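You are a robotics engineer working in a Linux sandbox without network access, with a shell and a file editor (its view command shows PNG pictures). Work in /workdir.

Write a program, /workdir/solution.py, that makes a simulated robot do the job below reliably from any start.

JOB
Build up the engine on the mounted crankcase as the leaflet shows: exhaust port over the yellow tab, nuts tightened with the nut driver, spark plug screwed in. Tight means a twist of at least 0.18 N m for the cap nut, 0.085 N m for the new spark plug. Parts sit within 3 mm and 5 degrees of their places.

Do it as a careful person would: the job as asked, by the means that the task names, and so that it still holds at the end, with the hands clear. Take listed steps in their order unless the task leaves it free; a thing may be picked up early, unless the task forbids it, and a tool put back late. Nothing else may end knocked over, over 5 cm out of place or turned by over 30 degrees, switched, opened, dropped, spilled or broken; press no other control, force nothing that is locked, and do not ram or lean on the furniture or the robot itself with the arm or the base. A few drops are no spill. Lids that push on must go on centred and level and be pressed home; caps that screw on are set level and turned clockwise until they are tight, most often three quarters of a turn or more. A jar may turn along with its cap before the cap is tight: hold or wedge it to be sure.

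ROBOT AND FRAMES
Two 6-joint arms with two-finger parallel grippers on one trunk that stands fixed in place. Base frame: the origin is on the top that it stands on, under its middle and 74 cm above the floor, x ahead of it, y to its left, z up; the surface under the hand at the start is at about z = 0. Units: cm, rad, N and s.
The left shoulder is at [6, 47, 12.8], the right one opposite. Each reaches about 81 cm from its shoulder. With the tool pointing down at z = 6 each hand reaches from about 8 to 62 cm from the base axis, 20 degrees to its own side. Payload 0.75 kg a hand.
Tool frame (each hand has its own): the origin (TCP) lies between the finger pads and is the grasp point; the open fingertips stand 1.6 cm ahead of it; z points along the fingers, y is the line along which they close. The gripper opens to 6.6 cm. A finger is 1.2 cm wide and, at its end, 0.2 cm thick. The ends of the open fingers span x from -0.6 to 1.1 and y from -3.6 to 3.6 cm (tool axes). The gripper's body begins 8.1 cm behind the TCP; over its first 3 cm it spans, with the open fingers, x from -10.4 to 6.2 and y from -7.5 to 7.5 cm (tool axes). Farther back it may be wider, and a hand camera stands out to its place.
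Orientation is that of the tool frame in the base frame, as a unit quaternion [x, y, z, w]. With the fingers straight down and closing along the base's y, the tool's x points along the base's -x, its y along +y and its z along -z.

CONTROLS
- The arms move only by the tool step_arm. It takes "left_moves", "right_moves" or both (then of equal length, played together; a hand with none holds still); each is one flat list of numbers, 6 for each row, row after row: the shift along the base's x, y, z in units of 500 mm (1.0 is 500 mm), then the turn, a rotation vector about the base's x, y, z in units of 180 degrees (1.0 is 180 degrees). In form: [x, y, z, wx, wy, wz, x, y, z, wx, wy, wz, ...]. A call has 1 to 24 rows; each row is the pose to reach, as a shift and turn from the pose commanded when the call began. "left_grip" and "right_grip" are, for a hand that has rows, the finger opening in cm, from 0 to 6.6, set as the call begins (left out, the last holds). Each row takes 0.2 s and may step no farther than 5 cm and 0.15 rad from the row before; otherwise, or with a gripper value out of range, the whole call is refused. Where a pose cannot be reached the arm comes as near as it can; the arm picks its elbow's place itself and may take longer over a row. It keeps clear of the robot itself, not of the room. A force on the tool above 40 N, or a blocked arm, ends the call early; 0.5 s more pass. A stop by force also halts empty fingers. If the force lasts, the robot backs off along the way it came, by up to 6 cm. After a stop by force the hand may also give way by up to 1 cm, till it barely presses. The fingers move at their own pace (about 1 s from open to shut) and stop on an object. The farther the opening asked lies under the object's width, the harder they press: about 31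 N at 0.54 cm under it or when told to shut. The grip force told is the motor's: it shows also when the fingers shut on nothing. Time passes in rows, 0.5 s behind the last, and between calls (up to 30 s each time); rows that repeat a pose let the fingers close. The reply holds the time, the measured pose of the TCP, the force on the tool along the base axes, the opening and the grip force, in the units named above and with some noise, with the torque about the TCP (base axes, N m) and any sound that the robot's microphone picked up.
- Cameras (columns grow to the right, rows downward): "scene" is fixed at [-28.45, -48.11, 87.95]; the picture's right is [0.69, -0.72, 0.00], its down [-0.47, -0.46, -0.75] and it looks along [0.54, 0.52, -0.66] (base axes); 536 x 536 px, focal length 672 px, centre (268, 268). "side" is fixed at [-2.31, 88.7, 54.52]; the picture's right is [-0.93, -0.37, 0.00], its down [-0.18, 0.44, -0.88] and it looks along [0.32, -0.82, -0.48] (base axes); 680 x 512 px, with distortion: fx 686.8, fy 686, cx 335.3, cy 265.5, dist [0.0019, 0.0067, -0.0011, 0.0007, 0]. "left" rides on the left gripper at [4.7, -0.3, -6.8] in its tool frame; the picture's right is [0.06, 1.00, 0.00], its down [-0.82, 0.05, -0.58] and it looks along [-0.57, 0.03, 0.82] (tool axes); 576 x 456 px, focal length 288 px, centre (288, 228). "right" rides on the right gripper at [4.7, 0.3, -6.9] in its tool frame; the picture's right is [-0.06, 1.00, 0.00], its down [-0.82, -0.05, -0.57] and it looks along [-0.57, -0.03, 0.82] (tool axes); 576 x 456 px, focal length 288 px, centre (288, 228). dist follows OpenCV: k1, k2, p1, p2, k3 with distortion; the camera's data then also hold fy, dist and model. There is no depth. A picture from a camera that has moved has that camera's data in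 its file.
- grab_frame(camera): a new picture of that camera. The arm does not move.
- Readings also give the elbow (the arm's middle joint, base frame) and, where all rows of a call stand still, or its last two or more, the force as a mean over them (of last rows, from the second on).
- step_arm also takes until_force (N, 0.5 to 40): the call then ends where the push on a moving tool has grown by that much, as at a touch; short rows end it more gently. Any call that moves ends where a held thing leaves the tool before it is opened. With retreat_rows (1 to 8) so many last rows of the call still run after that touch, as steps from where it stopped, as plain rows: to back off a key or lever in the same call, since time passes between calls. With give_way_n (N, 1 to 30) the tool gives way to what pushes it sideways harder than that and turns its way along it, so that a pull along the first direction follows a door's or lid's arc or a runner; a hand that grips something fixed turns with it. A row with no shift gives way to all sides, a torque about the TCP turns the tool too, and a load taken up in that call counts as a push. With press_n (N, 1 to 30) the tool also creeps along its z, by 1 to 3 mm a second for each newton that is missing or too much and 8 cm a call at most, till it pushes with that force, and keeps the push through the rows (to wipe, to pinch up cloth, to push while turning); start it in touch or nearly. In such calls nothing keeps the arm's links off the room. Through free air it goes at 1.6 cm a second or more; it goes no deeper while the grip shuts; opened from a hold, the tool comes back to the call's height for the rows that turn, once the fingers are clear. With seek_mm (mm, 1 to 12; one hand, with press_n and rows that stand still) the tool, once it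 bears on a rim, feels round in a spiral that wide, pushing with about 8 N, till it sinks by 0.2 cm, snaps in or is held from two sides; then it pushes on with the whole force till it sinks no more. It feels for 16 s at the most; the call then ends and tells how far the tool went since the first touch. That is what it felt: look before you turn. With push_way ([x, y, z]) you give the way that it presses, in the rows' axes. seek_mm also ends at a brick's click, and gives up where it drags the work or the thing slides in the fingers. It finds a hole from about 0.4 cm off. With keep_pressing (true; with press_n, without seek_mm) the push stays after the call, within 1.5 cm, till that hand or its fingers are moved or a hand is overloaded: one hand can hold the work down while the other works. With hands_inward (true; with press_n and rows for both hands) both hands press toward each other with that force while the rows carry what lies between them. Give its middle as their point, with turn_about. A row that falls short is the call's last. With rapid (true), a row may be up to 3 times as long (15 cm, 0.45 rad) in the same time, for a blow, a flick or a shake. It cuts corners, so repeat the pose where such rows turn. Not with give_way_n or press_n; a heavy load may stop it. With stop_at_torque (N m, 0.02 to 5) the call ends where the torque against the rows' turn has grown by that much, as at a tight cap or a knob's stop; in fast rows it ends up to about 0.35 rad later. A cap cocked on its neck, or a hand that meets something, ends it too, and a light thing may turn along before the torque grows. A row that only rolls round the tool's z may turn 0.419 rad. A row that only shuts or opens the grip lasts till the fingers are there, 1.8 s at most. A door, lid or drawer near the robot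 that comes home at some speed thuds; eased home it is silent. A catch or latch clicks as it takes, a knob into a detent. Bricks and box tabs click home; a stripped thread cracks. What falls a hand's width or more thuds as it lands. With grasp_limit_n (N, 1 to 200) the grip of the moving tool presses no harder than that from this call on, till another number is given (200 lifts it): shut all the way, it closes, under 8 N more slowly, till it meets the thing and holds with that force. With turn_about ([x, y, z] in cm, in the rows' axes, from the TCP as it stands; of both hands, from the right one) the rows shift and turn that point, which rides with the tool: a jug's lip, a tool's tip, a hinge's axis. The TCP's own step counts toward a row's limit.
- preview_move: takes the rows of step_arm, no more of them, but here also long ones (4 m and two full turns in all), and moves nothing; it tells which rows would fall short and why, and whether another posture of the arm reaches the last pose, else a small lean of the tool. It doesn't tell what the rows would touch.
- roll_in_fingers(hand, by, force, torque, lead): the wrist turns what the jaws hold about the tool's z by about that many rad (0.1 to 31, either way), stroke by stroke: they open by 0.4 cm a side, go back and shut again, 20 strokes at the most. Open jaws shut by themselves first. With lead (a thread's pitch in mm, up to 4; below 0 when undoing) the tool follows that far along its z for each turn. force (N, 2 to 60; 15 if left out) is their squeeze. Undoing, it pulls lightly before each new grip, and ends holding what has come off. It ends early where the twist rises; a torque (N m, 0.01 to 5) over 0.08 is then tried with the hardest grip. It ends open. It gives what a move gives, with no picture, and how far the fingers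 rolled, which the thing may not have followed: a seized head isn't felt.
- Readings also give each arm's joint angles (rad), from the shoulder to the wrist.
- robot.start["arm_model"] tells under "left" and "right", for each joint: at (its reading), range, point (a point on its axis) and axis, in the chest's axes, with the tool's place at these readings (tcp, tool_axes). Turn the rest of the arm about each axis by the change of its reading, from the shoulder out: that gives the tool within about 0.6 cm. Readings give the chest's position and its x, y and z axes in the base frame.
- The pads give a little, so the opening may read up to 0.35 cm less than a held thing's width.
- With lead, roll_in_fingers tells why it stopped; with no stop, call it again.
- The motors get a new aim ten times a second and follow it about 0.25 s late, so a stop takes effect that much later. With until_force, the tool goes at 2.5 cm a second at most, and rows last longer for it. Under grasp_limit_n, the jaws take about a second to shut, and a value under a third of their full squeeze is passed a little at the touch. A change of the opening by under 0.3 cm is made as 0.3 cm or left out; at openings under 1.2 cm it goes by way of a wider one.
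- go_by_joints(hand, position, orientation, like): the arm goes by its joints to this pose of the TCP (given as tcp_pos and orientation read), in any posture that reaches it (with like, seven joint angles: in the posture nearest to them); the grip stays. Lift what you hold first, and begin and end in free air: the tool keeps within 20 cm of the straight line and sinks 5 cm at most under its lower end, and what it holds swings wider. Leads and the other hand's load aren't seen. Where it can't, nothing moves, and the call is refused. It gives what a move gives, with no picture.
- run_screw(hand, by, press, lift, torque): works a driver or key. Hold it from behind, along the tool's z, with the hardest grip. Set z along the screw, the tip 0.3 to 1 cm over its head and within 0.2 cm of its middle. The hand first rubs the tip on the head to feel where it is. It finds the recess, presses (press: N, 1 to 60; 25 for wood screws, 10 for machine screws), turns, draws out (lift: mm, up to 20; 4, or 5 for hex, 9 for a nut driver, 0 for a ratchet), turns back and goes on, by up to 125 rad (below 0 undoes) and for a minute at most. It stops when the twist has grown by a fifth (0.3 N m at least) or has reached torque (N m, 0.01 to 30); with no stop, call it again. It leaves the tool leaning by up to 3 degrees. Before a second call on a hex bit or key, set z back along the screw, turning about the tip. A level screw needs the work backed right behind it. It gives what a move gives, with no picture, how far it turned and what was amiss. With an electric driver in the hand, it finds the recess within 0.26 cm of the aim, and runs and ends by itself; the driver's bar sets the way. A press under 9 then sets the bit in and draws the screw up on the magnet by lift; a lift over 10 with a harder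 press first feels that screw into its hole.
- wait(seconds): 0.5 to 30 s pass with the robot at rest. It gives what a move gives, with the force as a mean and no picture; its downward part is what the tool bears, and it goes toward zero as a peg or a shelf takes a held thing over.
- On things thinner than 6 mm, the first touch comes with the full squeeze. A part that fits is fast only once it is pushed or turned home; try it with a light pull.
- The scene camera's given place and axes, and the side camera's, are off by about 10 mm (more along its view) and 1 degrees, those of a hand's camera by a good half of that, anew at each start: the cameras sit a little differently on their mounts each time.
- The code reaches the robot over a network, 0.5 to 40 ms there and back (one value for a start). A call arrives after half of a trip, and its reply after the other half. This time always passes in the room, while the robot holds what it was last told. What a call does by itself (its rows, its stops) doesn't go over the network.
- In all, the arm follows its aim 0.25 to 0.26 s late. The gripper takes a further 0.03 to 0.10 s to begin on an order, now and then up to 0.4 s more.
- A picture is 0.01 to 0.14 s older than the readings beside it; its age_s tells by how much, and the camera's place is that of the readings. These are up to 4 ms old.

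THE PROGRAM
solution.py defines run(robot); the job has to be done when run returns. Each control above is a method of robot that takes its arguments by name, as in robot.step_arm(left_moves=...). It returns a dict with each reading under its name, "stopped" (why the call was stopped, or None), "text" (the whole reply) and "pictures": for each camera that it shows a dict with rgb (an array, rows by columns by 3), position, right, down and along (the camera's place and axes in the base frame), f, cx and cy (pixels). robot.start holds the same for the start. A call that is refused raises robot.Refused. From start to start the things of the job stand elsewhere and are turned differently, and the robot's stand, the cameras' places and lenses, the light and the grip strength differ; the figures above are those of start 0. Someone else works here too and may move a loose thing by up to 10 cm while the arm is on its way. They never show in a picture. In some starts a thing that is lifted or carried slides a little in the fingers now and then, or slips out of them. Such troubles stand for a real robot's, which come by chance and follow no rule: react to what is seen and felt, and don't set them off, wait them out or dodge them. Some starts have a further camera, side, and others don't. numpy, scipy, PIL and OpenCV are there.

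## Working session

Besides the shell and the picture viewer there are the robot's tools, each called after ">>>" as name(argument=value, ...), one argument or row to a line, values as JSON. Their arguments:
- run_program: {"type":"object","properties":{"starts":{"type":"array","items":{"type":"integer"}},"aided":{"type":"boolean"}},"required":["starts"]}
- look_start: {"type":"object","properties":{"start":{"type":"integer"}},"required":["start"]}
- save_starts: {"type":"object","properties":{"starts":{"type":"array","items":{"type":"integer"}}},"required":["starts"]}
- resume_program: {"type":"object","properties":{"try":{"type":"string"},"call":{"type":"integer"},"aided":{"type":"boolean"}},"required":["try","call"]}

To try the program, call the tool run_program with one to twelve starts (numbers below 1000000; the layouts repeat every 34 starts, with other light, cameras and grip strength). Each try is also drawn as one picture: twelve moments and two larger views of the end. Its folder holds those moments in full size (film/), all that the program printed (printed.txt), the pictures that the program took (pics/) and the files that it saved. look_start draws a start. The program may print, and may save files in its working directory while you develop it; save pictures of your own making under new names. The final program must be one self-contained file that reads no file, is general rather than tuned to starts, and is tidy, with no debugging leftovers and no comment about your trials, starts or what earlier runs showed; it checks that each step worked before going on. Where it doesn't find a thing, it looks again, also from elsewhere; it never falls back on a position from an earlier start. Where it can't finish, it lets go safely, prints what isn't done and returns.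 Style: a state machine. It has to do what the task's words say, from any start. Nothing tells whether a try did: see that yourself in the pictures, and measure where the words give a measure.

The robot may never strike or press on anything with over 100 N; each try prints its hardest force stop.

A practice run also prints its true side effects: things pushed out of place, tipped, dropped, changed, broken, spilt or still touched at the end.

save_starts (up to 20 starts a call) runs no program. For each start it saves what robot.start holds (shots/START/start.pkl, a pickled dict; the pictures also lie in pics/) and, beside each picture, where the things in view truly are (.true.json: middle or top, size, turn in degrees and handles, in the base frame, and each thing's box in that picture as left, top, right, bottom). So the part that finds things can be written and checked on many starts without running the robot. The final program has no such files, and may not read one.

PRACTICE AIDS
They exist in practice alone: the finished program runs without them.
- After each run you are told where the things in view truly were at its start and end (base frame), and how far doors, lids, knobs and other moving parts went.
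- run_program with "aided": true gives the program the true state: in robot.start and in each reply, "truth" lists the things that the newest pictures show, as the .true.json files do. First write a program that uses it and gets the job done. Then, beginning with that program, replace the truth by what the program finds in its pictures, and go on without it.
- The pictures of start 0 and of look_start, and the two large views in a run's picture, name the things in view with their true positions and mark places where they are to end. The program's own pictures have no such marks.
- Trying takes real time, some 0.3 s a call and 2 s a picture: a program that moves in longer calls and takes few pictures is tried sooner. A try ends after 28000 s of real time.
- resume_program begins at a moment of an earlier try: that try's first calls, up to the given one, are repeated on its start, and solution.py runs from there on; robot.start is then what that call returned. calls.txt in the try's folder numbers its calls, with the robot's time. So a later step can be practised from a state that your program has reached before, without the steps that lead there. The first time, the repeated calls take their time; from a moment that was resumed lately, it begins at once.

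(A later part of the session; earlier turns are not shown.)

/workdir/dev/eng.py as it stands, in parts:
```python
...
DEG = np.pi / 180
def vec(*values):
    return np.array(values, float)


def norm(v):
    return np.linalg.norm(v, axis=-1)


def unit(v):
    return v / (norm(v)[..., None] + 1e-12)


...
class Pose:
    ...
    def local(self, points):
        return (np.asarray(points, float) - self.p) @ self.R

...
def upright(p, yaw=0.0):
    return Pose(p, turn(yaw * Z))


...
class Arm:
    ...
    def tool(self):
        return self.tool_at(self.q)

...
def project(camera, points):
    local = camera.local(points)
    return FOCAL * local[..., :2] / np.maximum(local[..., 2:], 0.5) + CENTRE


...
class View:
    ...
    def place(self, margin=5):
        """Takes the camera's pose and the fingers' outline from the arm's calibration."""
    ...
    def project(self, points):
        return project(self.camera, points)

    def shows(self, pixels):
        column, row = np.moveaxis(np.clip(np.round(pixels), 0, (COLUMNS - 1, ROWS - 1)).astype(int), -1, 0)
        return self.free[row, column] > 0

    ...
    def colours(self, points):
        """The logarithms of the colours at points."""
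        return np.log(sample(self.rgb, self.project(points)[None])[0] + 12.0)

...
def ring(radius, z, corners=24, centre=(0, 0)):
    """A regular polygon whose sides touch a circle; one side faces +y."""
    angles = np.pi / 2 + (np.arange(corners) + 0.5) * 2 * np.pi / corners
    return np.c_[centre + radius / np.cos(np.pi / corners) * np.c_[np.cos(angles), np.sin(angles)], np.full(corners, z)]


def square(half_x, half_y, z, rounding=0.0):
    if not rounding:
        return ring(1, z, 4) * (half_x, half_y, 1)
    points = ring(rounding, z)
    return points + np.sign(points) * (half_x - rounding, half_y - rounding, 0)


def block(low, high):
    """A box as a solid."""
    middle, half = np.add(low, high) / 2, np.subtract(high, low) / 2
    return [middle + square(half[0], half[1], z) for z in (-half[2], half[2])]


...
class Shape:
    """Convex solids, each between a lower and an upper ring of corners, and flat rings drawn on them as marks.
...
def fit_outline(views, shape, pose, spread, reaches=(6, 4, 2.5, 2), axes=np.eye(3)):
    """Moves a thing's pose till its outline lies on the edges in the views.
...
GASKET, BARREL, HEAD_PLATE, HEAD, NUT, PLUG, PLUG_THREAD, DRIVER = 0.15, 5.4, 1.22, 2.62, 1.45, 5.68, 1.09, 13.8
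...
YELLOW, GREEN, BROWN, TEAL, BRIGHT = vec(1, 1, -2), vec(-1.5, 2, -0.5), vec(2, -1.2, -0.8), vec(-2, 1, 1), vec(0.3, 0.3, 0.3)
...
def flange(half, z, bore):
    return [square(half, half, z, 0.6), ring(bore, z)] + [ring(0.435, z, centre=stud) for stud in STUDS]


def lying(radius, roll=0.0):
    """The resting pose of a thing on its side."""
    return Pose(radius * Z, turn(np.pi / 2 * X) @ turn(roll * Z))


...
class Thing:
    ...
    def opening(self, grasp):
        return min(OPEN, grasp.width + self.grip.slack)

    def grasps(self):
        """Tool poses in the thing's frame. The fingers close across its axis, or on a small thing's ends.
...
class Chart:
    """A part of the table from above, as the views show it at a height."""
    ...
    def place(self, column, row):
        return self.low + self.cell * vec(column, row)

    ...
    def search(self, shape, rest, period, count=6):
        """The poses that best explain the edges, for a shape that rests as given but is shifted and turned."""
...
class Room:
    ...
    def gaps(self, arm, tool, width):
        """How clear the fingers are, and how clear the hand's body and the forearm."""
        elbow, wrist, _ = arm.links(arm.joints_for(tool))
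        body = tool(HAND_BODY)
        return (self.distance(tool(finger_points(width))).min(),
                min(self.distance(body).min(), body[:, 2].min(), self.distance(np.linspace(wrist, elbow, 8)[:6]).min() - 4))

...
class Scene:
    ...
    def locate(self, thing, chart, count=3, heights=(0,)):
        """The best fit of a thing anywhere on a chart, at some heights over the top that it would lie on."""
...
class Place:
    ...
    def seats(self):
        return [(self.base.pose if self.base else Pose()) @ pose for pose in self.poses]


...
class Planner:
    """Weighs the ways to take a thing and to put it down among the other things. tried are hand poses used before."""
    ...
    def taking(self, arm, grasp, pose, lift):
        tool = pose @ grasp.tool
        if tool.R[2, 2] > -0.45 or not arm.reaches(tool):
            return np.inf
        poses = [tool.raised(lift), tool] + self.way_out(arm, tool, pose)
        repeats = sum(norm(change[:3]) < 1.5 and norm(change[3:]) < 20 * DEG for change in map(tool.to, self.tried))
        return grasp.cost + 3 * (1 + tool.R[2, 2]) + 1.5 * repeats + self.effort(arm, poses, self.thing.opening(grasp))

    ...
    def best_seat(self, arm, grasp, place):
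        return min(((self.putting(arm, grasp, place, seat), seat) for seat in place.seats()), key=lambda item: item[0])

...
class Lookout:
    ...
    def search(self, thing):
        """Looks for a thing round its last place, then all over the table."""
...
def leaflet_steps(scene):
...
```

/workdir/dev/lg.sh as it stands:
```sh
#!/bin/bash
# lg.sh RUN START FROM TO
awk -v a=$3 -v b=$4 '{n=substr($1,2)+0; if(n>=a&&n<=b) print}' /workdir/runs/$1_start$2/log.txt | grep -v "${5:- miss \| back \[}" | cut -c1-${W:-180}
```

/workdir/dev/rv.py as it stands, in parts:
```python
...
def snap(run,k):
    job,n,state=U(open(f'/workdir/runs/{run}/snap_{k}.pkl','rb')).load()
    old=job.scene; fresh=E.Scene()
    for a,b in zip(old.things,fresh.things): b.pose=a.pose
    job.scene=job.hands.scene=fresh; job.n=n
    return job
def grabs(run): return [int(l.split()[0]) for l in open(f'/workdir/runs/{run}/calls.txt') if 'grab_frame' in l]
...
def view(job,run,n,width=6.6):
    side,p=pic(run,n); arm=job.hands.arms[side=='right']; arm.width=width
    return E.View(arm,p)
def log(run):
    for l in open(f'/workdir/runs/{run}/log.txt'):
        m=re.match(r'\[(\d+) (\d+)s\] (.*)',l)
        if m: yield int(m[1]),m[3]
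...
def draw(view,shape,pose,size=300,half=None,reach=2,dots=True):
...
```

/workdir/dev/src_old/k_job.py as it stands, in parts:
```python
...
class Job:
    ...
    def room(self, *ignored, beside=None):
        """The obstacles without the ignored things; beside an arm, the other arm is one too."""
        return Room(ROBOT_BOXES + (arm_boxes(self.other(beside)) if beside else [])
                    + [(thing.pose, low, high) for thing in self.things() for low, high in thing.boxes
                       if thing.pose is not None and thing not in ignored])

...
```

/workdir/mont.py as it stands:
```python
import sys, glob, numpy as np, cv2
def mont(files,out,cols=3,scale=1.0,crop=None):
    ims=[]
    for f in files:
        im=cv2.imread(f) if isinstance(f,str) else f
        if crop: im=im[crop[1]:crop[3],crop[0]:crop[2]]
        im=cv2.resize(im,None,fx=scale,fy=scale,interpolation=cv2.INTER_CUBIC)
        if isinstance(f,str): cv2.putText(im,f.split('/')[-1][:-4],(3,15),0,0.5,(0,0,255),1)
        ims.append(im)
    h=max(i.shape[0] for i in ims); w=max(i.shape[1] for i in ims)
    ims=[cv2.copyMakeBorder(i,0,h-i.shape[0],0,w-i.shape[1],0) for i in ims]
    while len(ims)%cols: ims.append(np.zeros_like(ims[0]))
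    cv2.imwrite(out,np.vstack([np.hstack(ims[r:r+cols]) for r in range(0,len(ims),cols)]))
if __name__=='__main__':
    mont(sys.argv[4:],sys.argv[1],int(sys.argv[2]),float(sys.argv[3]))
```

```bash
cd /workdir; python3 - <<'EOF'
import glob,re,os,collections,numpy as np
np.set_printoptions(precision=2,suppress=True,linewidth=200)
D=collections.defaultdict(list); T=collections.defaultdict(list)
for run in sorted(glob.glob('runs/020_start*')+glob.glob('runs/018_start*')):
    st=None
    for l in open(run+'/log.txt'):
        m=re.search(r'== (\w+) (.*)',l)
        if m: st=m[1]
        m=re.search(r'\] confirm ([a-z ]+?)(?: \d)? ([\d.]+) ([\d.]+) tint (-?[\d.]+)',l)
        if m: D[m[1],st].append(float(m[2])); T[m[1],st].append(float(m[4]))
        m=re.search(r'\] located (cap nut|spark plug)(?: \d)? ([\d.]+) ([\d.]+)',l)
        if m and st!='survey': D[m[1],'locate '+st].append(float(m[3]))
for k in sorted(D):
    v=np.sort(D[k]); t=np.sort(T.get(k,[0])); print(k,len(v),v[:6],'med %.2f'%np.median(v), 'tint',t[:5] if 'barrel' in k[0] else '')
EOF
```

```text
('barrel', 'find') 30 [0.   0.09 0.1  0.12 0.3  0.41] med 0.99 tint [-0.29 -0.24 -0.21 -0.2  -0.02]
('barrel', 'put') 24 [0.82 0.84 0.84 0.84 0.84 0.85] med 0.88 tint [0. 0. 0. 0. 0.]
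('barrel', 'search') 6 [0.98 0.98 0.99 0.99 1.   1.  ] med 0.99 tint [0.15 0.17 0.18 0.46 0.49]
('barrel', 'take') 30 [0.17 0.91 0.91 0.93 0.93 0.94] med 0.97 tint [-0.22  0.    0.    0.    0.  ]
('base gasket', 'find') 25 [0.71 0.99 0.99 0.99 1.   1.  ] med 1.00 tint 
('base gasket', 'put') 24 [0.47 0.49 0.51 0.57 0.57 0.6 ] med 0.68 tint 
('base gasket', 'take') 24 [0.92 0.93 0.93 0.97 0.97 0.97] med 0.99 tint 
('cap nut', 'find') 97 [0.4  0.51 0.53 0.55 0.56 0.57] med 0.73 tint 
('cap nut', 'locate find') 103 [0.   0.   0.   0.01 0.01 0.1 ] med 0.70 tint 
('cap nut', 'locate search') 7 [0.58 0.63 0.66 0.71 0.72 0.73] med 0.71 tint 
('cap nut', 'put') 89 [0.48 0.54 0.57 0.64 0.64 0.65] med 0.82 tint 
('cap nut', 'search') 7 [0.58 0.61 0.63 0.72 0.73 0.74] med 0.72 tint 
('cap nut', 'take') 103 [0.34 0.42 0.43 0.5  0.51 0.52] med 0.72 tint 
('driver stand', 'put') 109 [0. 0. 0. 0. 0. 0.] med 1.00 tint 
('head', 'find') 23 [0.87 0.92 0.93 0.93 0.93 0.94] med 0.95 tint 
('head', 'put') 23 [0.69 0.69 0.73 0.73 0.74 0.75] med 0.84 tint 
('head', 'take') 23 [0.76 0.77 0.79 0.8  0.81 0.82] med 0.89 tint 
('head gasket', 'find') 30 [0.06 0.18 0.83 0.89 0.9  0.9 ] med 0.95 tint 
('head gasket', 'put') 23 [0.78 0.8  0.81 0.83 0.84 0.84] med 0.86 tint 
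('head gasket', 'search') 2 [0.81 0.93] med 0.87 tint 
('head gasket', 'take') 27 [0.64 0.87 0.88 0.91 0.92 0.92] med 0.94 tint 
('nut driver', 'find') 28 [0.22 0.3  0.35 0.61 0.64 0.65] med 0.76 tint 
('nut driver', 'put') 98 [0.26 0.68 0.68 0.7  0.71 0.72] med 0.85 tint 
('nut driver', 'screw') 100 [0.64 0.68 0.7  0.73 0.73 0.73] med 0.85 tint 
('nut driver', 'search') 10 [0.32 0.33 0.33 0.34 0.34 0.34] med 0.34 tint 
('nut driver', 'take') 107 [0.66 0.66 0.67 0.67 0.67 0.68] med 0.83 tint 
('spark plug', 'locate find') 27 [0.19 0.24 0.39 0.49 0.69 0.72] med 0.77 tint 
('spark plug', 'locate search') 2 [0.76 0.8 ] med 0.78 tint 
('spark plug', 'put') 21 [0.66 0.67 0.7  0.73 0.74 0.76] med 0.82 tint 
('spark plug', 'screw') 42 [0.7  0.71 0.73 0.73 0.73 0.75] med 0.86 tint 
('spark plug', 'take') 25 [0.6  0.63 0.64 0.65 0.66 0.67] med 0.73 tint 
```

```bash
cd /workdir/dev; cat > t2.py <<'EOF'
from rv import *
out=[]; ims=[]
PTS=np.array([(-3.3,y,z) for y in (-.8,0,.8) for z in (1.6,2.4)])
for run in sorted(os.path.basename(r) for r in glob.glob('/workdir/runs/020_start*')):
    L=list(log(run)); G=grabs(run)
    for k,what in ((1,'table'),(2,'engine')):
        try: job=snap(run,k); j2=snap(run,k+1)
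        except Exception as e: continue
        b=job.scene.barrel; ns=[n for n in G if job.n<n<=j2.n]
        if k==1: ns=ns[:2]
        for n in ns:
            v=view(job,run,n); f=fit_outline([v],b.shape,b.pose,vec(.5,.5,.1,.01,.01,.1),(10,7,4,2.5,2))
            if f.share<.6 or f.count<40: continue
            for q in range(4):
                p=f.pose@upright(0*Z,q*np.pi/2); eye=p.local(v.camera.p); d=unit(eye-vec(-3,0,2)); 
                if d[0]<-.05 and v.shows(v.project(p(PTS))).mean()>.6:
                    s=v.shows(v.project(p(PTS)))
                    a=np.median(v.colours(p(PTS[s]))@BROWN); r=np.median(v.colours(p(PTS*(.9,1,0)+(0,0,4.4)))@BROWN); r2=np.median(v.colours(p(ring(2.5,BARREL,4)))@BROWN)
                    out.append((q==0,-d[0],a,r,r2,run,what,n))
pickle.dump(out,open('/tmp/port.pkl','wb'))
for o in sorted(out,key=lambda o:(o[0],o[1])): print(o[0],'%.2f  %.2f %.2f %.2f'%o[1:5],*o[5:])
EOF
python3 t2.py | awk 'NR%1==0' | head -150
```

```text
False 0.05  -0.25 0.09 0.10 020_start20 table 108
False 0.09  0.11 0.35 0.51 020_start16 engine 166
False 0.09  0.16 0.14 0.24 020_start21 engine 251
False 0.09  0.25 0.18 0.26 020_start16 engine 155
False 0.10  0.16 0.16 0.54 020_start21 engine 261
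False 0.11  -0.24 0.06 0.08 020_start21 table 113
False 0.11  0.19 0.16 0.51 020_start20 engine 167
False 0.11  0.11 0.14 0.20 020_start20 engine 156
False 0.12  -0.12 0.14 0.17 020_start16 table 111
False 0.12  -0.05 0.20 0.26 020_start15 table 115
False 0.13  -0.15 0.10 0.13 020_start24 table 111
False 0.13  0.33 0.24 0.37 020_start27 engine 147
False 0.14  -0.16 0.10 0.09 020_start20 table 111
False 0.14  0.32 0.30 0.48 020_start27 engine 161
False 0.16  0.09 0.23 0.19 020_start27 table 111
False 0.21  0.40 0.40 0.66 020_start30 engine 167
False 0.22  0.20 0.16 0.28 020_start28 engine 212
False 0.23  0.18 0.18 0.81 020_start28 engine 224
False 0.35  -0.01 0.01 0.01 020_start21 table 109
True 0.05  0.56 0.19 0.10 020_start20 table 108
True 0.09  0.71 0.31 0.27 020_start17 table 146
```

```bash
cd /workdir/dev; cat > t2.py <<'EOF'
from rv import *
out=[]; ims=[]
PTS=np.array([(-3.3,y,z) for y in (-.8,0,.8) for z in (1.6,2.4)])
for run in sorted(os.path.basename(r) for r in glob.glob('/workdir/runs/02[02]_start*')):
    G=grabs(run)
    try: job=snap(run,0)
    except Exception as e: continue
    b=job.scene.barrel
    for n in [n for n in G if n<=job.n]:
        v=view(job,run,n)
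        if not v.shows(v.project(b.pose(b.centre))) or v.camera.local(b.pose.p)[2]<5: continue
        f=fit_outline([v],b.shape,b.pose,vec(.2,.2,.05,.005,.005,.02),(4,2.5,2))
        if f.share<.7 or f.count<120: continue
        for q in range(4):
            p=f.pose@upright(0*Z,q*np.pi/2); eye=p.local(v.camera.p); d=unit(eye-vec(-3,0,2)); 
            s=v.shows(v.project(p(PTS)))
            if d[0]<-.2 and s.mean()>.6:
                a=np.median(v.colours(p(PTS[s]))@BROWN); r=np.median(v.colours(p(PTS*(.9,1,0)+(0,0,4.4)))@BROWN); r2=np.median(v.colours(p(ring(2.5,BARREL,4)))@BROWN)
                out.append((q==0,-d[0],a,r,r2,run,n))
                if q==0 and len(ims)<24 and d[0]<-.4: ims.append(draw(v,b.shape,p,200,dots=False,half=55))
A=np.array([o[:5] for o in out],float)
for t in (0,1):
    B=A[A[:,0]==t]; print(t,len(B))
    for nm,x in (('a',B[:,2]),('a-r',B[:,2]-B[:,3]),('a-r2',B[:,2]-B[:,4])): print('  ',nm,np.percentile(x,[0,2,10,50,90,98,100]))
mont(ims,'/workdir/view/a.png',6)
EOF
python3 t2.py
```

```text
0 211
   a [-0.24 -0.15  0.04  0.16  0.32  0.4   0.53]
   a-r [-0.35 -0.13 -0.06 -0.    0.07  0.12  0.23]
   a-r2 [-0.15 -0.11 -0.06  0.    0.12  0.23  0.3 ]
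1 100
   a [-0.02  0.02  0.11  0.66  0.83  1.04  1.06]
   a-r [-0.14 -0.09  0.04  0.44  0.6   0.72  0.77]
   a-r2 [-0.1  -0.06  0.06  0.51  0.63  0.75  0.78]
```

View /workdir/view/a.png

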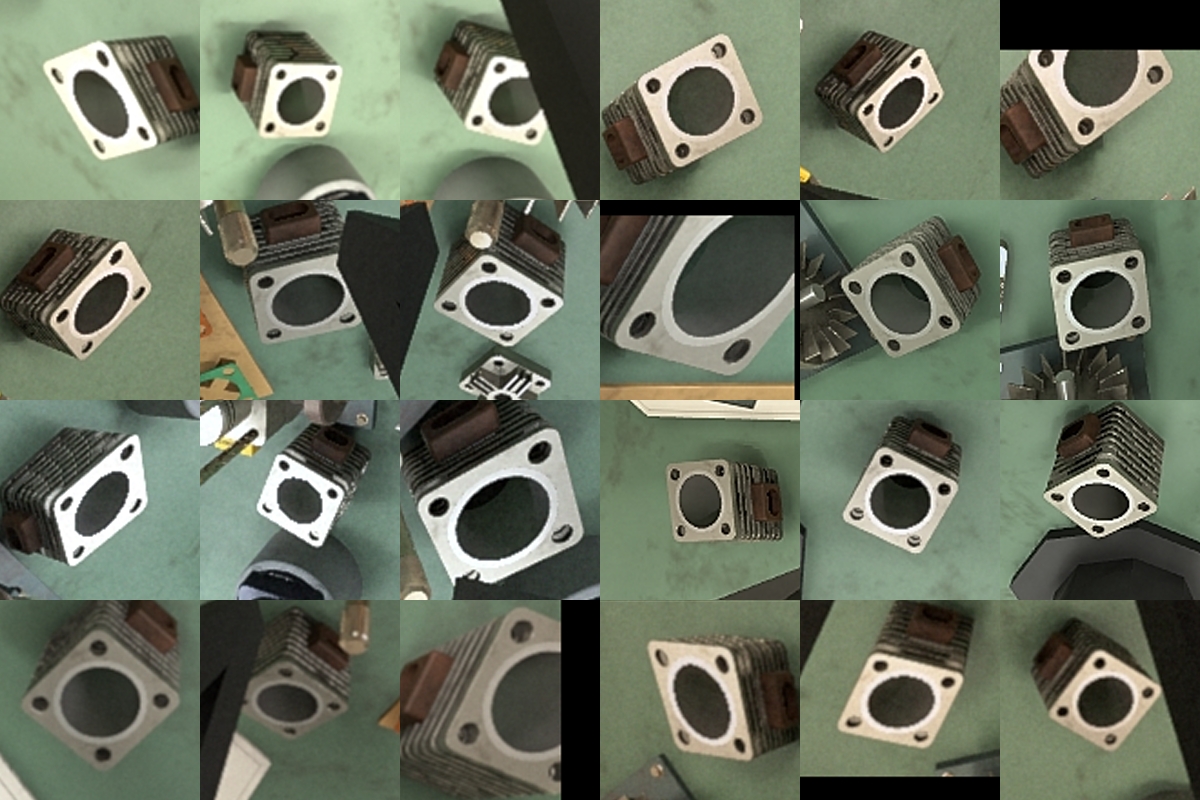

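```bash
cd /workdir/dev; sed -i 's/for y in (-.8,0,.8) for z in (1.6,2.4)/for y in (-.9,-.3,.3,.9) for z in (2.3,2.7)/; s/if q==0 and len(ims)<24 and d\[0\]<-.4: ims.append(draw(v,b.shape,p,200,dots=False,half=55))/if ((q==0 and a-r<.25) or (q and a-r>.17)) and len(ims)<24:\n                    v2=copy.copy(v); v2.rgb=v.rgb.copy(); [cv2.circle(v2.rgb,tuple(int(x) for x in u),0,(255,0,255),-1) for u in v.project(p(PTS)).round()]; im=draw(v2,b.shape,p,200,dots=False,half=55); cv2.putText(im,"%s %d %.2f %.2f"%(run[2:3]+run[9:],q,a-r,-d[0]),(2,12),0,.45,(0,0,255)); ims.append(im)/; s/^out=/import copy; out=/' t2.py; python3 t2.py
```

```text
0 211
   a [-0.22 -0.15  0.05  0.16  0.31  0.41  0.49]
   a-r [-0.43 -0.08 -0.04  0.    0.06  0.12  0.2 ]
   a-r2 [-0.14 -0.09 -0.05  0.    0.12  0.2   0.27]
1 100
   a [0.03 0.05 0.14 0.64 0.81 0.83 0.91]
   a-r [-0.13 -0.02  0.04  0.43  0.52  0.59  0.61]
   a-r2 [-0.08 -0.01  0.06  0.51  0.56  0.61  0.64]
```

View /workdir/view/a.png

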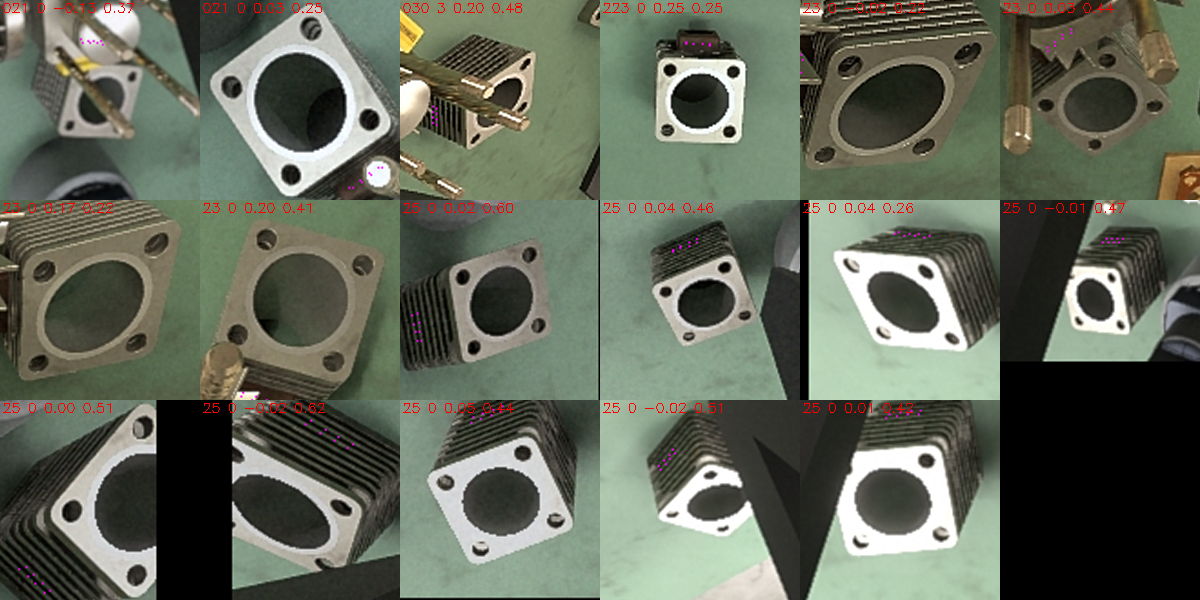

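```bash
cd /workdir/dev; cat > t3.py <<'EOF'
from rv import *
def sq(z): return square(3,3,z,.6)
whole=Shape([(sq(0),sq(.6)),(sq(4.9),sq(BARREL)),block((-4.2,-1.4,.5),(-2.9,1.4,3.0))],flange(3,BARREL,2.04)[1:]+flange(3,0,2.04)[1:],[block((-2.85,-2.85,0),(2.85,2.85,BARREL))],.2)
ims=[]
for run,ns,c in (('022_start1',(168,171),(22.4,2.3)),('022_start3',(167,169),(34.2,17.0))):
    job=snap(run,1); g=grabs(run); V=[view(job,run,min(g,key=lambda k:abs(k-n))) for n in ns]
    b=job.scene.barrel; b.shape=whole; b.rests=[lying(3,k*np.pi/2) for k in (0,2,3)]
    t0=time.time(); f=job.scene.locate(b,Chart(V,vec(*c)-7,vec(*c)+7,.1),3,(0,.9)); print(f.share,f.pose(b.centre),f.pose.R[:,2],f.pose.R[:,0],time.time()-t0)
    f=fit_outline(V,whole,f.pose,vec(1,1,1,.2,.2,.2),(8,6,4,2.5,2)); print(f.share,f.pose(b.centre),f.pose.tilt/DEG)
    ims+=[draw(v,whole,f.pose,560) for v in V]
mont(ims,'/workdir/view/a.png',2)
EOF
python3 t3.py
```

```text
Traceback (most recent call last):
  File "/workdir/dev/t3.py", line 6, in <module>
    job=snap(run,1); g=grabs(run); V=[view(job,run,min(g,key=lambda k:abs(k-n))) for n in ns]
  File "/workdir/dev/rv.py", line 15, in snap
    job,n,state=U(open(f'/workdir/runs/{run}/snap_{k}.pkl','rb')).load()
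                  ~~~~^^^^^^^^^^^^^^^^^^^^^^^^^^^^^^^^^^^^^^^^^^
FileNotFoundError: [Errno 2] No such file or directory: '/workdir/runs/022_start1/snap_1.pkl'
```

View /workdir/view/a.png

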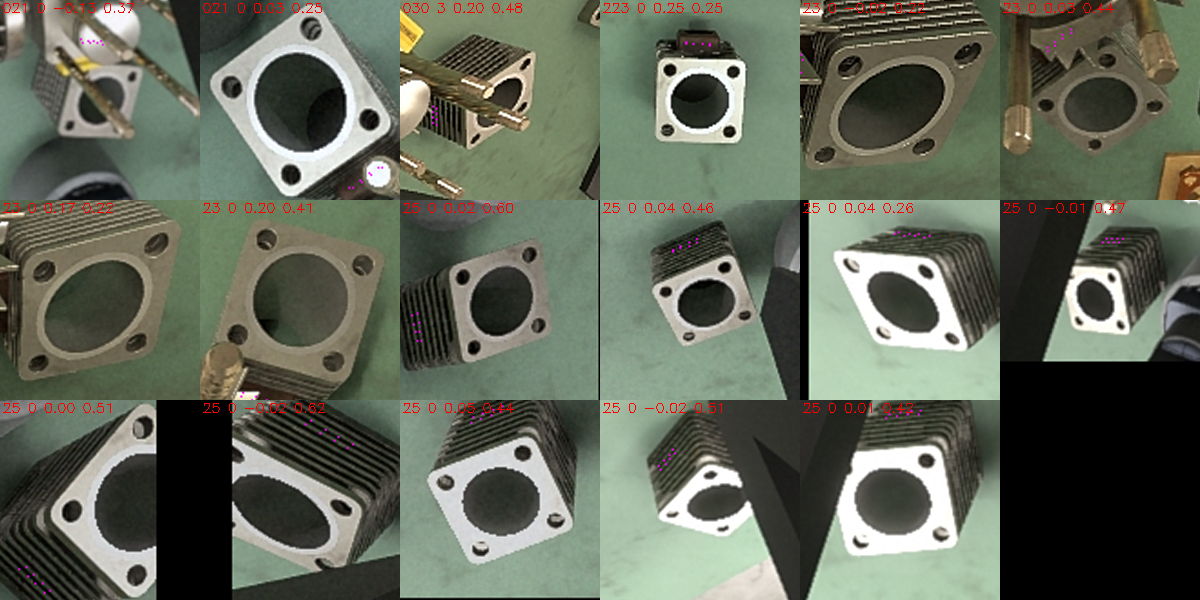

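```bash
cd /workdir/dev; sed -i 's/snap(run,1)/snap(run,0)/' t3.py; python3 t3.py
```

```text
0.674464762210846 [21.64  2.05  3.01] [ 0.19 -0.98 -0.  ] [-0.  0. -1.] 5.137373924255371
0.6495416164398193 [21.58  1.83  2.87] 86.26340115186221
0.5345059633255005 [34.49 17.11  2.98] [-0.15  0.99  0.01] [-0.    0.01 -1.  ] 4.934013605117798
0.7061169147491455 [34.55 17.16  3.06] 88.75890762301391
```

View /workdir/view/a.png

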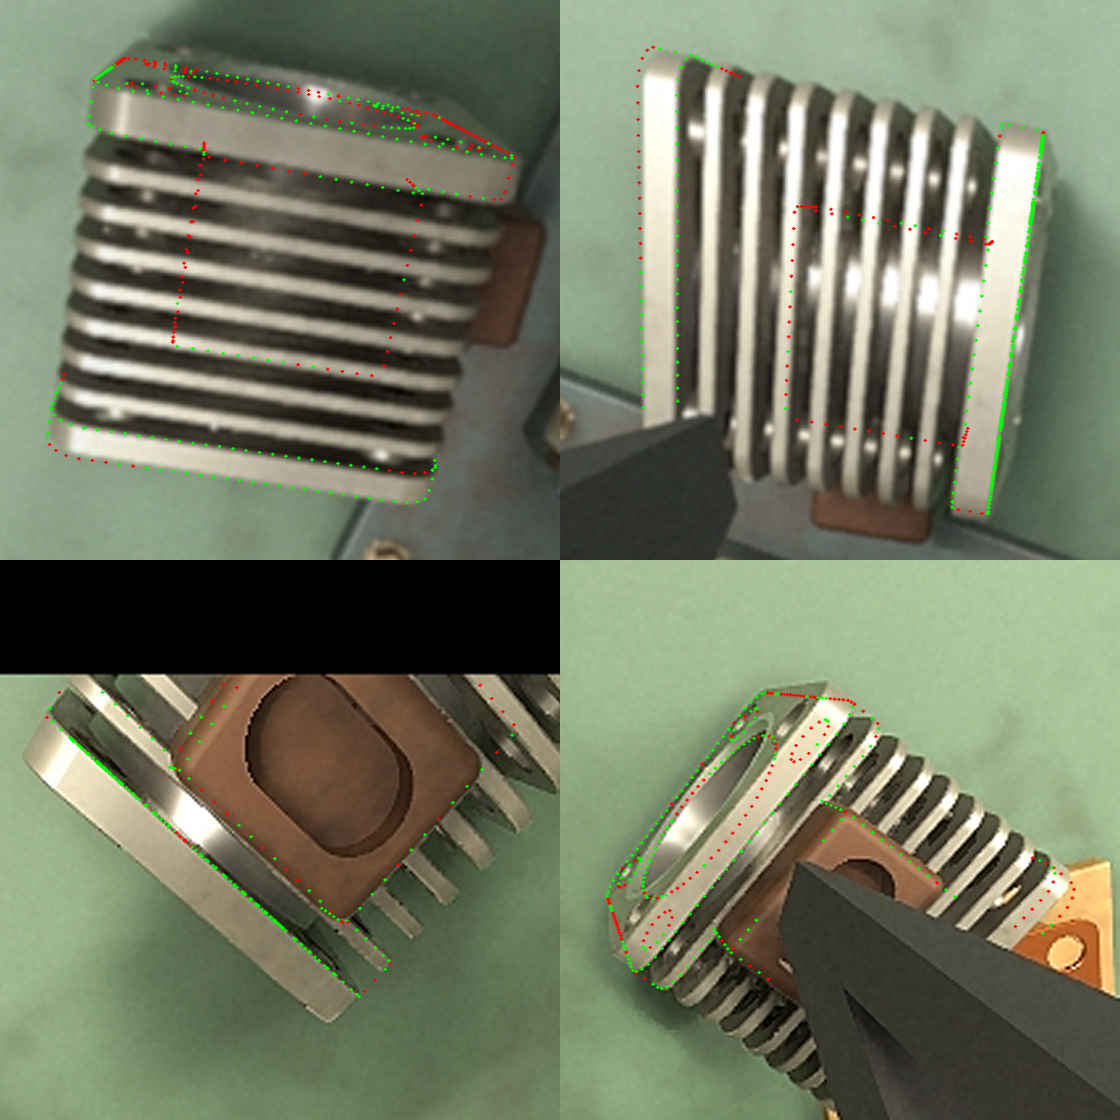

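```bash
cd /workdir/dev; cat > t4.py <<'EOF'
from rv import *
import glob
job=snap('022_start26',0); H=job.hands; sc=job.scene; S=leaflet_steps(sc)
sc.gaskets[0].pose=S[0].place.seats()[0]; sc.barrel.pose=S[1].place.seats()[0]
g=sc.gaskets[1]; place=S[2].place
for xy,yaw in (((39,5.8),-32),((27,9),0),((27,12),0)):
  g.pose=upright(vec(*xy,0),yaw*DEG); P=Planner(sc,H.arms,g,[])
  print(xy)
  for gr in g.grasps():
    t=g.pose@gr.tool
    if t.R[2,2]<-.45:
        for a in H.arms:
            c=P.taking(a,gr,g.pose,2)
            if c<60: print('  ',a.side,'pitch %.0f'%(np.arcsin(t.R[2,0])/DEG),'cost %.2f %.1f'%(gr.cost,c),'put %.1f'%P.best_seat(a,gr,place)[0])
print([ (a.side,'%.0f'%(np.arcsin(gr.tool.R[2,0])/DEG),round(P.best_seat(a,gr,place)[0],1)) for gr in list(g.grasps())[:24] for a in H.arms if P.best_seat(a,gr,place)[0]<99])
job=snap('022_start12',0); H=job.hands; sc=job.scene; S=leaflet_steps(sc); n=sc.nuts[0]
for nn in sc.nuts:
    if norm(nn.pose.p-(27.4,-20.6,0))<2: nn.pose=None
for xy in ((27.22,-20.42),(27,-20.48),(27.3,-20.3)):
  n.pose=upright(vec(*xy,0.07),18*DEG); P=Planner(sc,H.arms,n,[]); print(xy,sc.board.pose.local(n.pose.p))
  R=sorted((P.taking(a,gr,n.pose,2),a.side,round(np.arcsin((n.pose@gr.tool).R[2,0])/DEG),gr.width,round(gr.cost,2),round(P.room.gaps(a,n.pose@gr.tool,n.opening(gr))[0],2)) for gr in n.grasps() for a in H.arms); print(*R[:5],sep='\n')
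EOF
python3 t4.py | head -90; cd ..; python3 - <<'EOF'
import glob,re,numpy as np
for nm in ('base gasket','head gasket'):
    v=[(float(m[2]),float(m[1])) for r in glob.glob('runs/0[12]*_start*/log.txt') for l in open(r) for m in [re.search(r'confirm %s ([\d.]+) [\d.]+ tint (-?[\d.]+)'%nm,l)] if m and float(m[1])>.42]
    print(nm,len(v),sorted(v)[:14])
EOF
```

```text
(39, 5.8)
   left pitch -15 cost 1.32 33.9 put inf
   left pitch 0 cost 1.32 33.7 put inf
   left pitch 15 cost 1.32 34.2 put inf
   left pitch -15 cost 1.67 34.0 put inf
   left pitch 0 cost 1.67 34.0 put inf
   left pitch 15 cost 1.67 34.4 put inf
   left pitch 0 cost 0.73 32.6 put inf
   left pitch 0 cost 1.32 2.5 put inf
   left pitch 15 cost 1.32 32.7 put inf
   left pitch 0 cost 1.67 2.4 put inf
   left pitch 15 cost 1.67 2.7 put inf
   left pitch 30 cost 1.67 33.3 put 0.4
   left pitch -15 cost 1.32 34.5 put inf
   left pitch 0 cost 1.32 34.1 put inf
   left pitch -15 cost 1.67 34.7 put inf
   left pitch 0 cost 1.67 34.5 put inf
   left pitch 15 cost 1.67 34.1 put inf
   left pitch 0 cost 0.73 33.5 put inf
   left pitch -15 cost 1.32 32.7 put inf
   left pitch 0 cost 1.32 3.4 put inf
   left pitch -30 cost 1.67 33.3 put 1.0
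   left pitch -15 cost 1.67 2.7 put inf
   left pitch 0 cost 1.67 3.4 put inf
(27, 9)
   left pitch 0 cost 0.73 32.2 put inf
   left pitch -15 cost 1.32 32.7 put inf
   right pitch -15 cost 1.32 33.0 put 0.3
   left pitch 0 cost 1.32 2.2 put inf
   left pitch 15 cost 1.32 32.7 put inf
   left pitch -30 cost 1.67 33.5 put 1.0
   right pitch -30 cost 1.67 33.6 put 1.0
   left pitch -15 cost 1.67 2.7 put inf
   right pitch -15 cost 1.67 2.9 put 0.3
   left pitch 0 cost 1.67 2.2 put inf
   left pitch 15 cost 1.67 2.7 put inf
   left pitch 30 cost 1.67 33.6 put 0.4
   left pitch 0 cost 0.73 32.3 put inf
   left pitch -15 cost 1.32 33.4 put inf
   right pitch -15 cost 1.32 33.1 put 0.3
   left pitch 0 cost 1.32 2.2 put inf
   left pitch 15 cost 1.32 32.7 put inf
   left pitch -15 cost 1.67 3.4 put inf
   right pitch -15 cost 1.67 3.2 put 0.3
   left pitch 0 cost 1.67 2.2 put inf
   left pitch 15 cost 1.67 2.7 put inf
   left pitch 30 cost 1.67 33.6 put 0.4
   left pitch 0 cost 0.73 32.2 put inf
   left pitch -15 cost 1.32 32.7 put inf
   left pitch 0 cost 1.32 2.2 put inf
   left pitch 15 cost 1.32 32.7 put inf
   right pitch 15 cost 1.32 32.9 put 0.2
   left pitch -30 cost 1.67 33.5 put 1.0
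   left pitch -15 cost 1.67 2.7 put inf
   left pitch 0 cost 1.67 2.2 put inf
   left pitch 15 cost 1.67 2.7 put inf
   right pitch 15 cost 1.67 2.9 put 0.2
   left pitch 30 cost 1.67 33.3 put 0.4
   right pitch 30 cost 1.67 33.4 put 0.4
   left pitch 0 cost 0.73 32.3 put inf
   left pitch -15 cost 1.32 32.7 put inf
   left pitch 0 cost 1.32 2.2 put inf
   right pitch 0 cost 1.32 38.4 put 0.1
   left pitch -30 cost 1.67 33.6 put 1.0
   left pitch -15 cost 1.67 2.7 put inf
   left pitch 0 cost 1.67 2.2 put inf
   right pitch 0 cost 1.67 38.6 put 0.0
(27, 12)
   left pitch 0 cost 0.73 32.2 put inf
   left pitch -15 cost 1.32 32.7 put inf
   left pitch 0 cost 1.32 2.2 put inf
   left pitch 15 cost 1.32 32.7 put inf
   left pitch -30 cost 1.67 33.6 put 1.0
   left pitch -15 cost 1.67 2.7 put inf
   left pitch 0 cost 1.67 2.2 put inf
   left pitch 15 cost 1.67 2.7 put inf
   left pitch 30 cost 1.67 33.3 put 0.4
   left pitch 0 cost 0.73 32.2 put inf
   left pitch -15 cost 1.32 32.9 put inf
   right pitch -15 cost 1.32 32.8 put 0.3
   left pitch 0 cost 1.32 2.2 put inf
   left pitch 15 cost 1.32 32.7 put inf
   left pitch -30 cost 1.67 33.7 put 1.0
   right pitch -30 cost 1.67 34.2 put 1.0
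   left pitch -15 cost 1.67 2.9 put inf
   right pitch -15 cost 1.67 2.8 put 0.3
   left pitch 0 cost 1.67 2.2 put inf
   left pitch 15 cost 1.67 2.7 put inf
   left pitch 30 cost 1.67 33.6 put 0.4
   left pitch 0 cost 0.73 32.2 put inf
base gasket 170 [(0.0, 0.571), (0.456, 0.644), (0.483, 0.564), (0.498, 0.625), (0.632, 0.696), (0.648, 0.692), (0.655, 0.51), (0.667, 0.488), (0.673, 0.708), (0.691, 0.474), (0.699, 0.54), (0.719, 0.74), (0.724, 0.645), (0.725, 0.62)]
head gasket 201 [(0.077, 0.733), (0.078, 0.718), (0.078, 0.733), (0.081, 0.729), (0.085, 0.724), (0.517, 0.573), (0.72, 0.878), (0.749, 0.94), (0.806, 0.811), (0.81, 0.779), (0.818, 0.964), (0.844, 0.781), (0.862, 0.845), (0.884, 0.919)]
```

```bash
cd /workdir/dev; python3 t4.py | tail -19; grep -E "\] (plan|gripped)" ../runs/022_start12/log.txt | sed -n 17,20p; W=130 ./lg.sh 022 14 600 790 " miss \| anchor\|truth\|look$\|sound\|stroke\|tighten " | head -90
```

```text
[('left', '-75', np.float64(3.2)), ('right', '-75', np.float64(3.2)), ('left', '-60', np.float64(2.5)), ('right', '-60', np.float64(2.5)), ('left', '-45', np.float64(1.7)), ('right', '-45', np.float64(1.7)), ('left', '-30', np.float64(1.0)), ('right', '-30', np.float64(1.0)), ('right', '-15', np.float64(0.3)), ('right', '0', np.float64(0.1)), ('right', '15', np.float64(0.2)), ('left', '30', np.float64(0.4)), ('right', '30', np.float64(0.4)), ('left', '45', np.float64(0.7)), ('right', '45', np.float64(0.7)), ('left', '60', np.float64(1.1)), ('right', '60', np.float64(1.1)), ('left', '75', np.float64(1.6)), ('right', '75', np.float64(1.6))]
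(27.22, -20.42) [-9.36 -3.54  0.12]
(np.float64(2.1899605459138938), 'right', 15, 1.3, 0.0, np.float64(0.04))
(np.float64(2.509426720274715), 'right', 15, 1.3, 0.41, np.float64(0.08))
(np.float64(2.8282624143204105), 'right', 15, 1.3, 0.81, np.float64(0.12))
(np.float64(2.828391600481099), 'right', -15, 1.3, 0.81, np.float64(0.03))
(np.float64(4.084038752547272), 'right', -30, 1.5, 1.21, np.float64(0.04))
(27, -20.48) [-9.3  -3.76  0.12]
(np.float64(2.946793567658517), 'right', 15, 1.3, 0.81, np.float64(0.06))
(np.float64(31.252785500605338), 'right', 0, 1.3, 0.0, np.float64(-0.09))
(np.float64(31.637579102402945), 'right', 0, 1.3, 0.0, np.float64(-0.18))
(np.float64(31.658557418688915), 'right', 0, 1.3, 0.41, np.float64(-0.09))
(np.float64(31.837536033281285), 'right', 0, 1.5, 0.4, np.float64(-0.15))
(27.3, -20.3) [-9.48 -3.46  0.12]
(np.float64(0.9391830981243589), 'right', 0, 1.3, 0.0, np.float64(0.02))
(np.float64(1.1457217896331335), 'right', 0, 1.3, 0.41, np.float64(0.09))
(np.float64(1.55149370771671), 'right', 0, 1.3, 0.81, np.float64(0.09))
(np.float64(1.9531532359317345), 'right', 15, 1.3, 0.0, np.float64(0.16))
(np.float64(2.0603467463221428), 'right', -15, 1.3, 0.0, np.float64(0.08))
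[302 531s] plan right 3.196 1.3 0.81 tilts 14.93 15.27 True
[309 550s] gripped 1.23 1.3 [0.02 0.02 0.06] [ 3.6  5.2 10.6]
[353 679s] plan right 1.098 1.3 0.0 tilts 14.623 15.3 True
[359 692s] gripped 1.23 1.3 [ 0.08 -0.01  0.09] [1.2 2.1 8.1]
[630 1233s]   > step_arm {'grasp_limit_n': 12, 'stop_at_torque': 0.108, 'rapid': True, 'left_grip': 0.0} | stopped in row 13 (left
[636 1240s] tight after 2069.749
[640 1247s] confirm nut driver 0.805 147.333 tint 1.0 [ 0.03 -0.    0.02] [-0.09 -0.25  4.14]
[640 1247s] off seat [ 0.03 -0.   -0.66] [ -0.03  -0.27 -25.87]
[640 1247s] SNAP 12 call 640 real 1836
[640 1247s] == decide put the driver back
[640 1247s] off seat [-17.55  39.22  15.04] [ 0.03  0.17 24.84]
[640 1247s] == take put the driver back
[640 1247s] plan right 0.959 2.58 0.0 tilts 15.0 14.918 True
[645 1258s] confirm nut driver 0.872 160.372 tint 1.0 [-0.01 -0.02  0.01] [ 0.05 -0.07  0.25]
[648 1265s] gripped 2.53 2.58 [ 0.01  0.16 -0.04] [ 2.   4.4 -0.5]
[650 1267s] in hand [ 0.17  0.07 -0.14] [-0.53  1.32 -0.47] 0.743 143.45 2.53
[650 1267s] == put put the driver back
[650 1267s] carry 0.241
[653 1272s] in hand [ 0.03 -0.01  0.02] [-0.03  0.15 -0.26] 0.692 133.537 2.53
[653 1272s] confirm driver stand 1.0 47.0 tint 0.75 [-0.02 -0.02 -0.06] [-0.16  0.07  0.18]
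[664 1283s] probe [0.04 0.03 2.38] asked 2.2 [ 5.2 -1.8 15.6]
[667 1289s] probe [ 0.04 -0.14  1.66] asked 1.7 [ 1.7 -0.4  4.2]
[668 1290s] probe [ 0.01 -0.11  0.61] asked 0.6 [ 2.1 -0.8  4.5]
[669 1292s] probe [ 0.01 -0.08  0.03] asked -0.15 [ 3.7 -1.3  9.7]
[670 1292s] in hand [-3.63  0.08  0.23] [ -0.67 -29.3   -0.53] 0.713 52.02 2.53
[670 1292s] stands in [-0.55  3.43  0.81] [28.86  4.29  1.15]
[671 1294s] carry 0.048
[675 1302s] in hand [ 3.86 -0.19 -0.11] [ 1.49 31.1   1.43] 0.662 146.353 2.53
[675 1302s] carry 0.319
[679 1310s] in hand [-0.01 -0.    0.24] [-0.07  0.43  0.13] 0.547 132.811 2.53
[679 1310s] confirm driver stand 0.554 23.801 tint 0.729 [-0.27  0.38 -0.03] [-0.05  0.04  1.86]
[688 1319s] probe [0.1  0.03 2.36] asked 2.2 [ 4.2 -1.1 10.7]
[691 1326s] probe [0.15 0.04 2.31] asked 1.7 [ 0.  -3.5 13.1]
[692 1327s] carry 0.336
[694 1329s] in hand [ 0.06  0.1  -0.07] [-0.57  0.36  0.29] 0.531 137.613 2.53
[694 1329s] confirm driver stand 0.448 21.078 tint 0.751 [ 0.    0.01 -0.02] [-0.05  0.01  0.32]
[700 1335s] probe [0.1  0.01 2.37] asked 2.2 [ 3.2  0.5 10. ]
[703 1341s] probe [0.29 0.02 2.33] asked 1.7 [ 5.  -2.9 19.2]
[704 1343s] carry 0.35
[706 1344s] in hand [ 0.32  0.14 -0.15] [-1.02  2.56  0.03] 0.634 150.785 2.55
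[706 1344s] confirm driver stand 0.56 20.711 tint 0.75 [-0.13  0.63 -0.01] [ 0.    0.03 -0.16]
[714 1352s] probe [0.08 0.01 2.39] asked 2.2 [ 3.9 -1.5 10.5]
[717 1359s] probe [ 0.14 -0.04  2.33] asked 1.7 [ 2.8 -2.9 16.7]
[718 1360s] TROUBLE the nut driver does not go into its place
[718 1360s] == recover put the driver back
[721 1362s] in hand [ 0.29  0.03 -0.19] [-0.23  2.36  0.03] 0.651 149.652 2.55
[721 1362s] == put put the driver back
[721 1362s] carry 0.573
[723 1364s] in hand [-0.01 -0.    0.01] [-0.46 -0.16 -1.18] 0.638 147.955 2.55
[723 1364s] confirm driver stand 0.333 13.64 tint 0.757 [ 0.03  0.02 -0.01] [0.02 0.04 0.19]
[723 1364s] located peg board 0.716 0.627
[723 1364s] moved peg board [-3.46 -3.53  0.01] 0.627 81.571
[723 1364s] located driver stand 0.508 0.4
[723 1364s] TROUBLE the driver's stand is not where it was
[723 1364s] == recover put the driver back
[726 1366s] in hand [-0. -0.  0.] [-0.09 -0.05 -0.36] 0.645 149.016 2.55
[726 1366s] == put put the driver back
[726 1366s] carry 0.565
[728 1368s] in hand [-0.01 -0.01  0.  ] [ 0.04 -0.04  0.03] 0.632 146.09 2.55
[728 1368s] confirm driver stand 0.331 13.59 tint 0.752 [ 0.01  0.16 -0.01] [0.02 0.   0.3 ]
[728 1368s] located peg board 0.774 0.688
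[728 1368s] located driver stand 0.339 0.19
[728 1368s] TROUBLE the driver's stand is not where it was
[728 1368s] == recover put the driver back
[731 1370s] in hand [ 0.01 -0.   -0.  ] [ 0.01  0.04 -0.02] 0.646 149.329 2.55
[731 1370s] == set_down put the driver back
[731 1370s] == put put the driver back
[731 1370s] carry 0.58
[734 1376s] in hand [-0.02 -0.23  0.41] [ 2.12 -1.28  1.12] 0.637 162.474 2.53
[737 1379s] probe [ 0.02 -0.02 -0.09] asked -0.15 [-0.4 -0.8 11.6]
[737 1379s] released [ 0.02 -0.02 -0.09]
[739 1385s] == find put the driver back
[744 1392s] leaning 0.878 [ 12.   -20.95   6.82] 0.042
[744 1392s] confirm nut driver 0.878 698.694 tint 1.0 [ 0. -0. -0.] [-0. -0. -0.]
[744 1392s] == decide put the driver back
[744 1392s] off seat [-34.94  17.39  -1.58] [ 0.35  0.04 19.13]
[744 1392s] == take put the driver back
[744 1392s] plan right 0.0 2.58 0.0 tilts 0.041 0.322 True
[748 1401s] confirm nut driver 0.893 288.501 tint 1.0 [-0.03  0.02  0.04] [ 0.11  0.11 -0.08]
[753 1409s] gripped 2.53 2.58 [ 0.17 -0.04  0.17] [ 0.4 -2.6  0.6]
[755 1410s] in hand [ 0.1  -0.05  0.12] [ 0.27  0.89 -0.06] 0.704 118.193 2.53
[755 1410s] == put put the driver back
[755 1410s] carry 0.0
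[758 1416s] in hand [ 0.01 -0.    0.  ] [-0.    0.05  0.01] 0.691 116.84 2.53
[758 1416s] confirm driver stand 0.372 36.125 tint 0.0 [0.05 0.07 0.01] [ 0.02 -0.16 -0.13]
[758 1416s] located peg board 0.6 0.52
[758 1416s] located driver stand 1.063 1.0
[758 1416s] moved driver stand [ 0.55 -2.66  0.06] 1.0 91.0
[758 1416s] TROUBLE the driver's stand is not where it was
[758 1416s] == recover put the driver back
[761 1418s] in hand [0. 0. 0.] [-0.02  0.03  0.12] 0.704 118.96 2.53
[761 1418s] == put put the driver back
[761 1418s] carry 0.0
[765 1426s] in hand [0.02 0.05 0.24] [-0.32 -0.12 -0.13] 0.744 131.747 2.53
```

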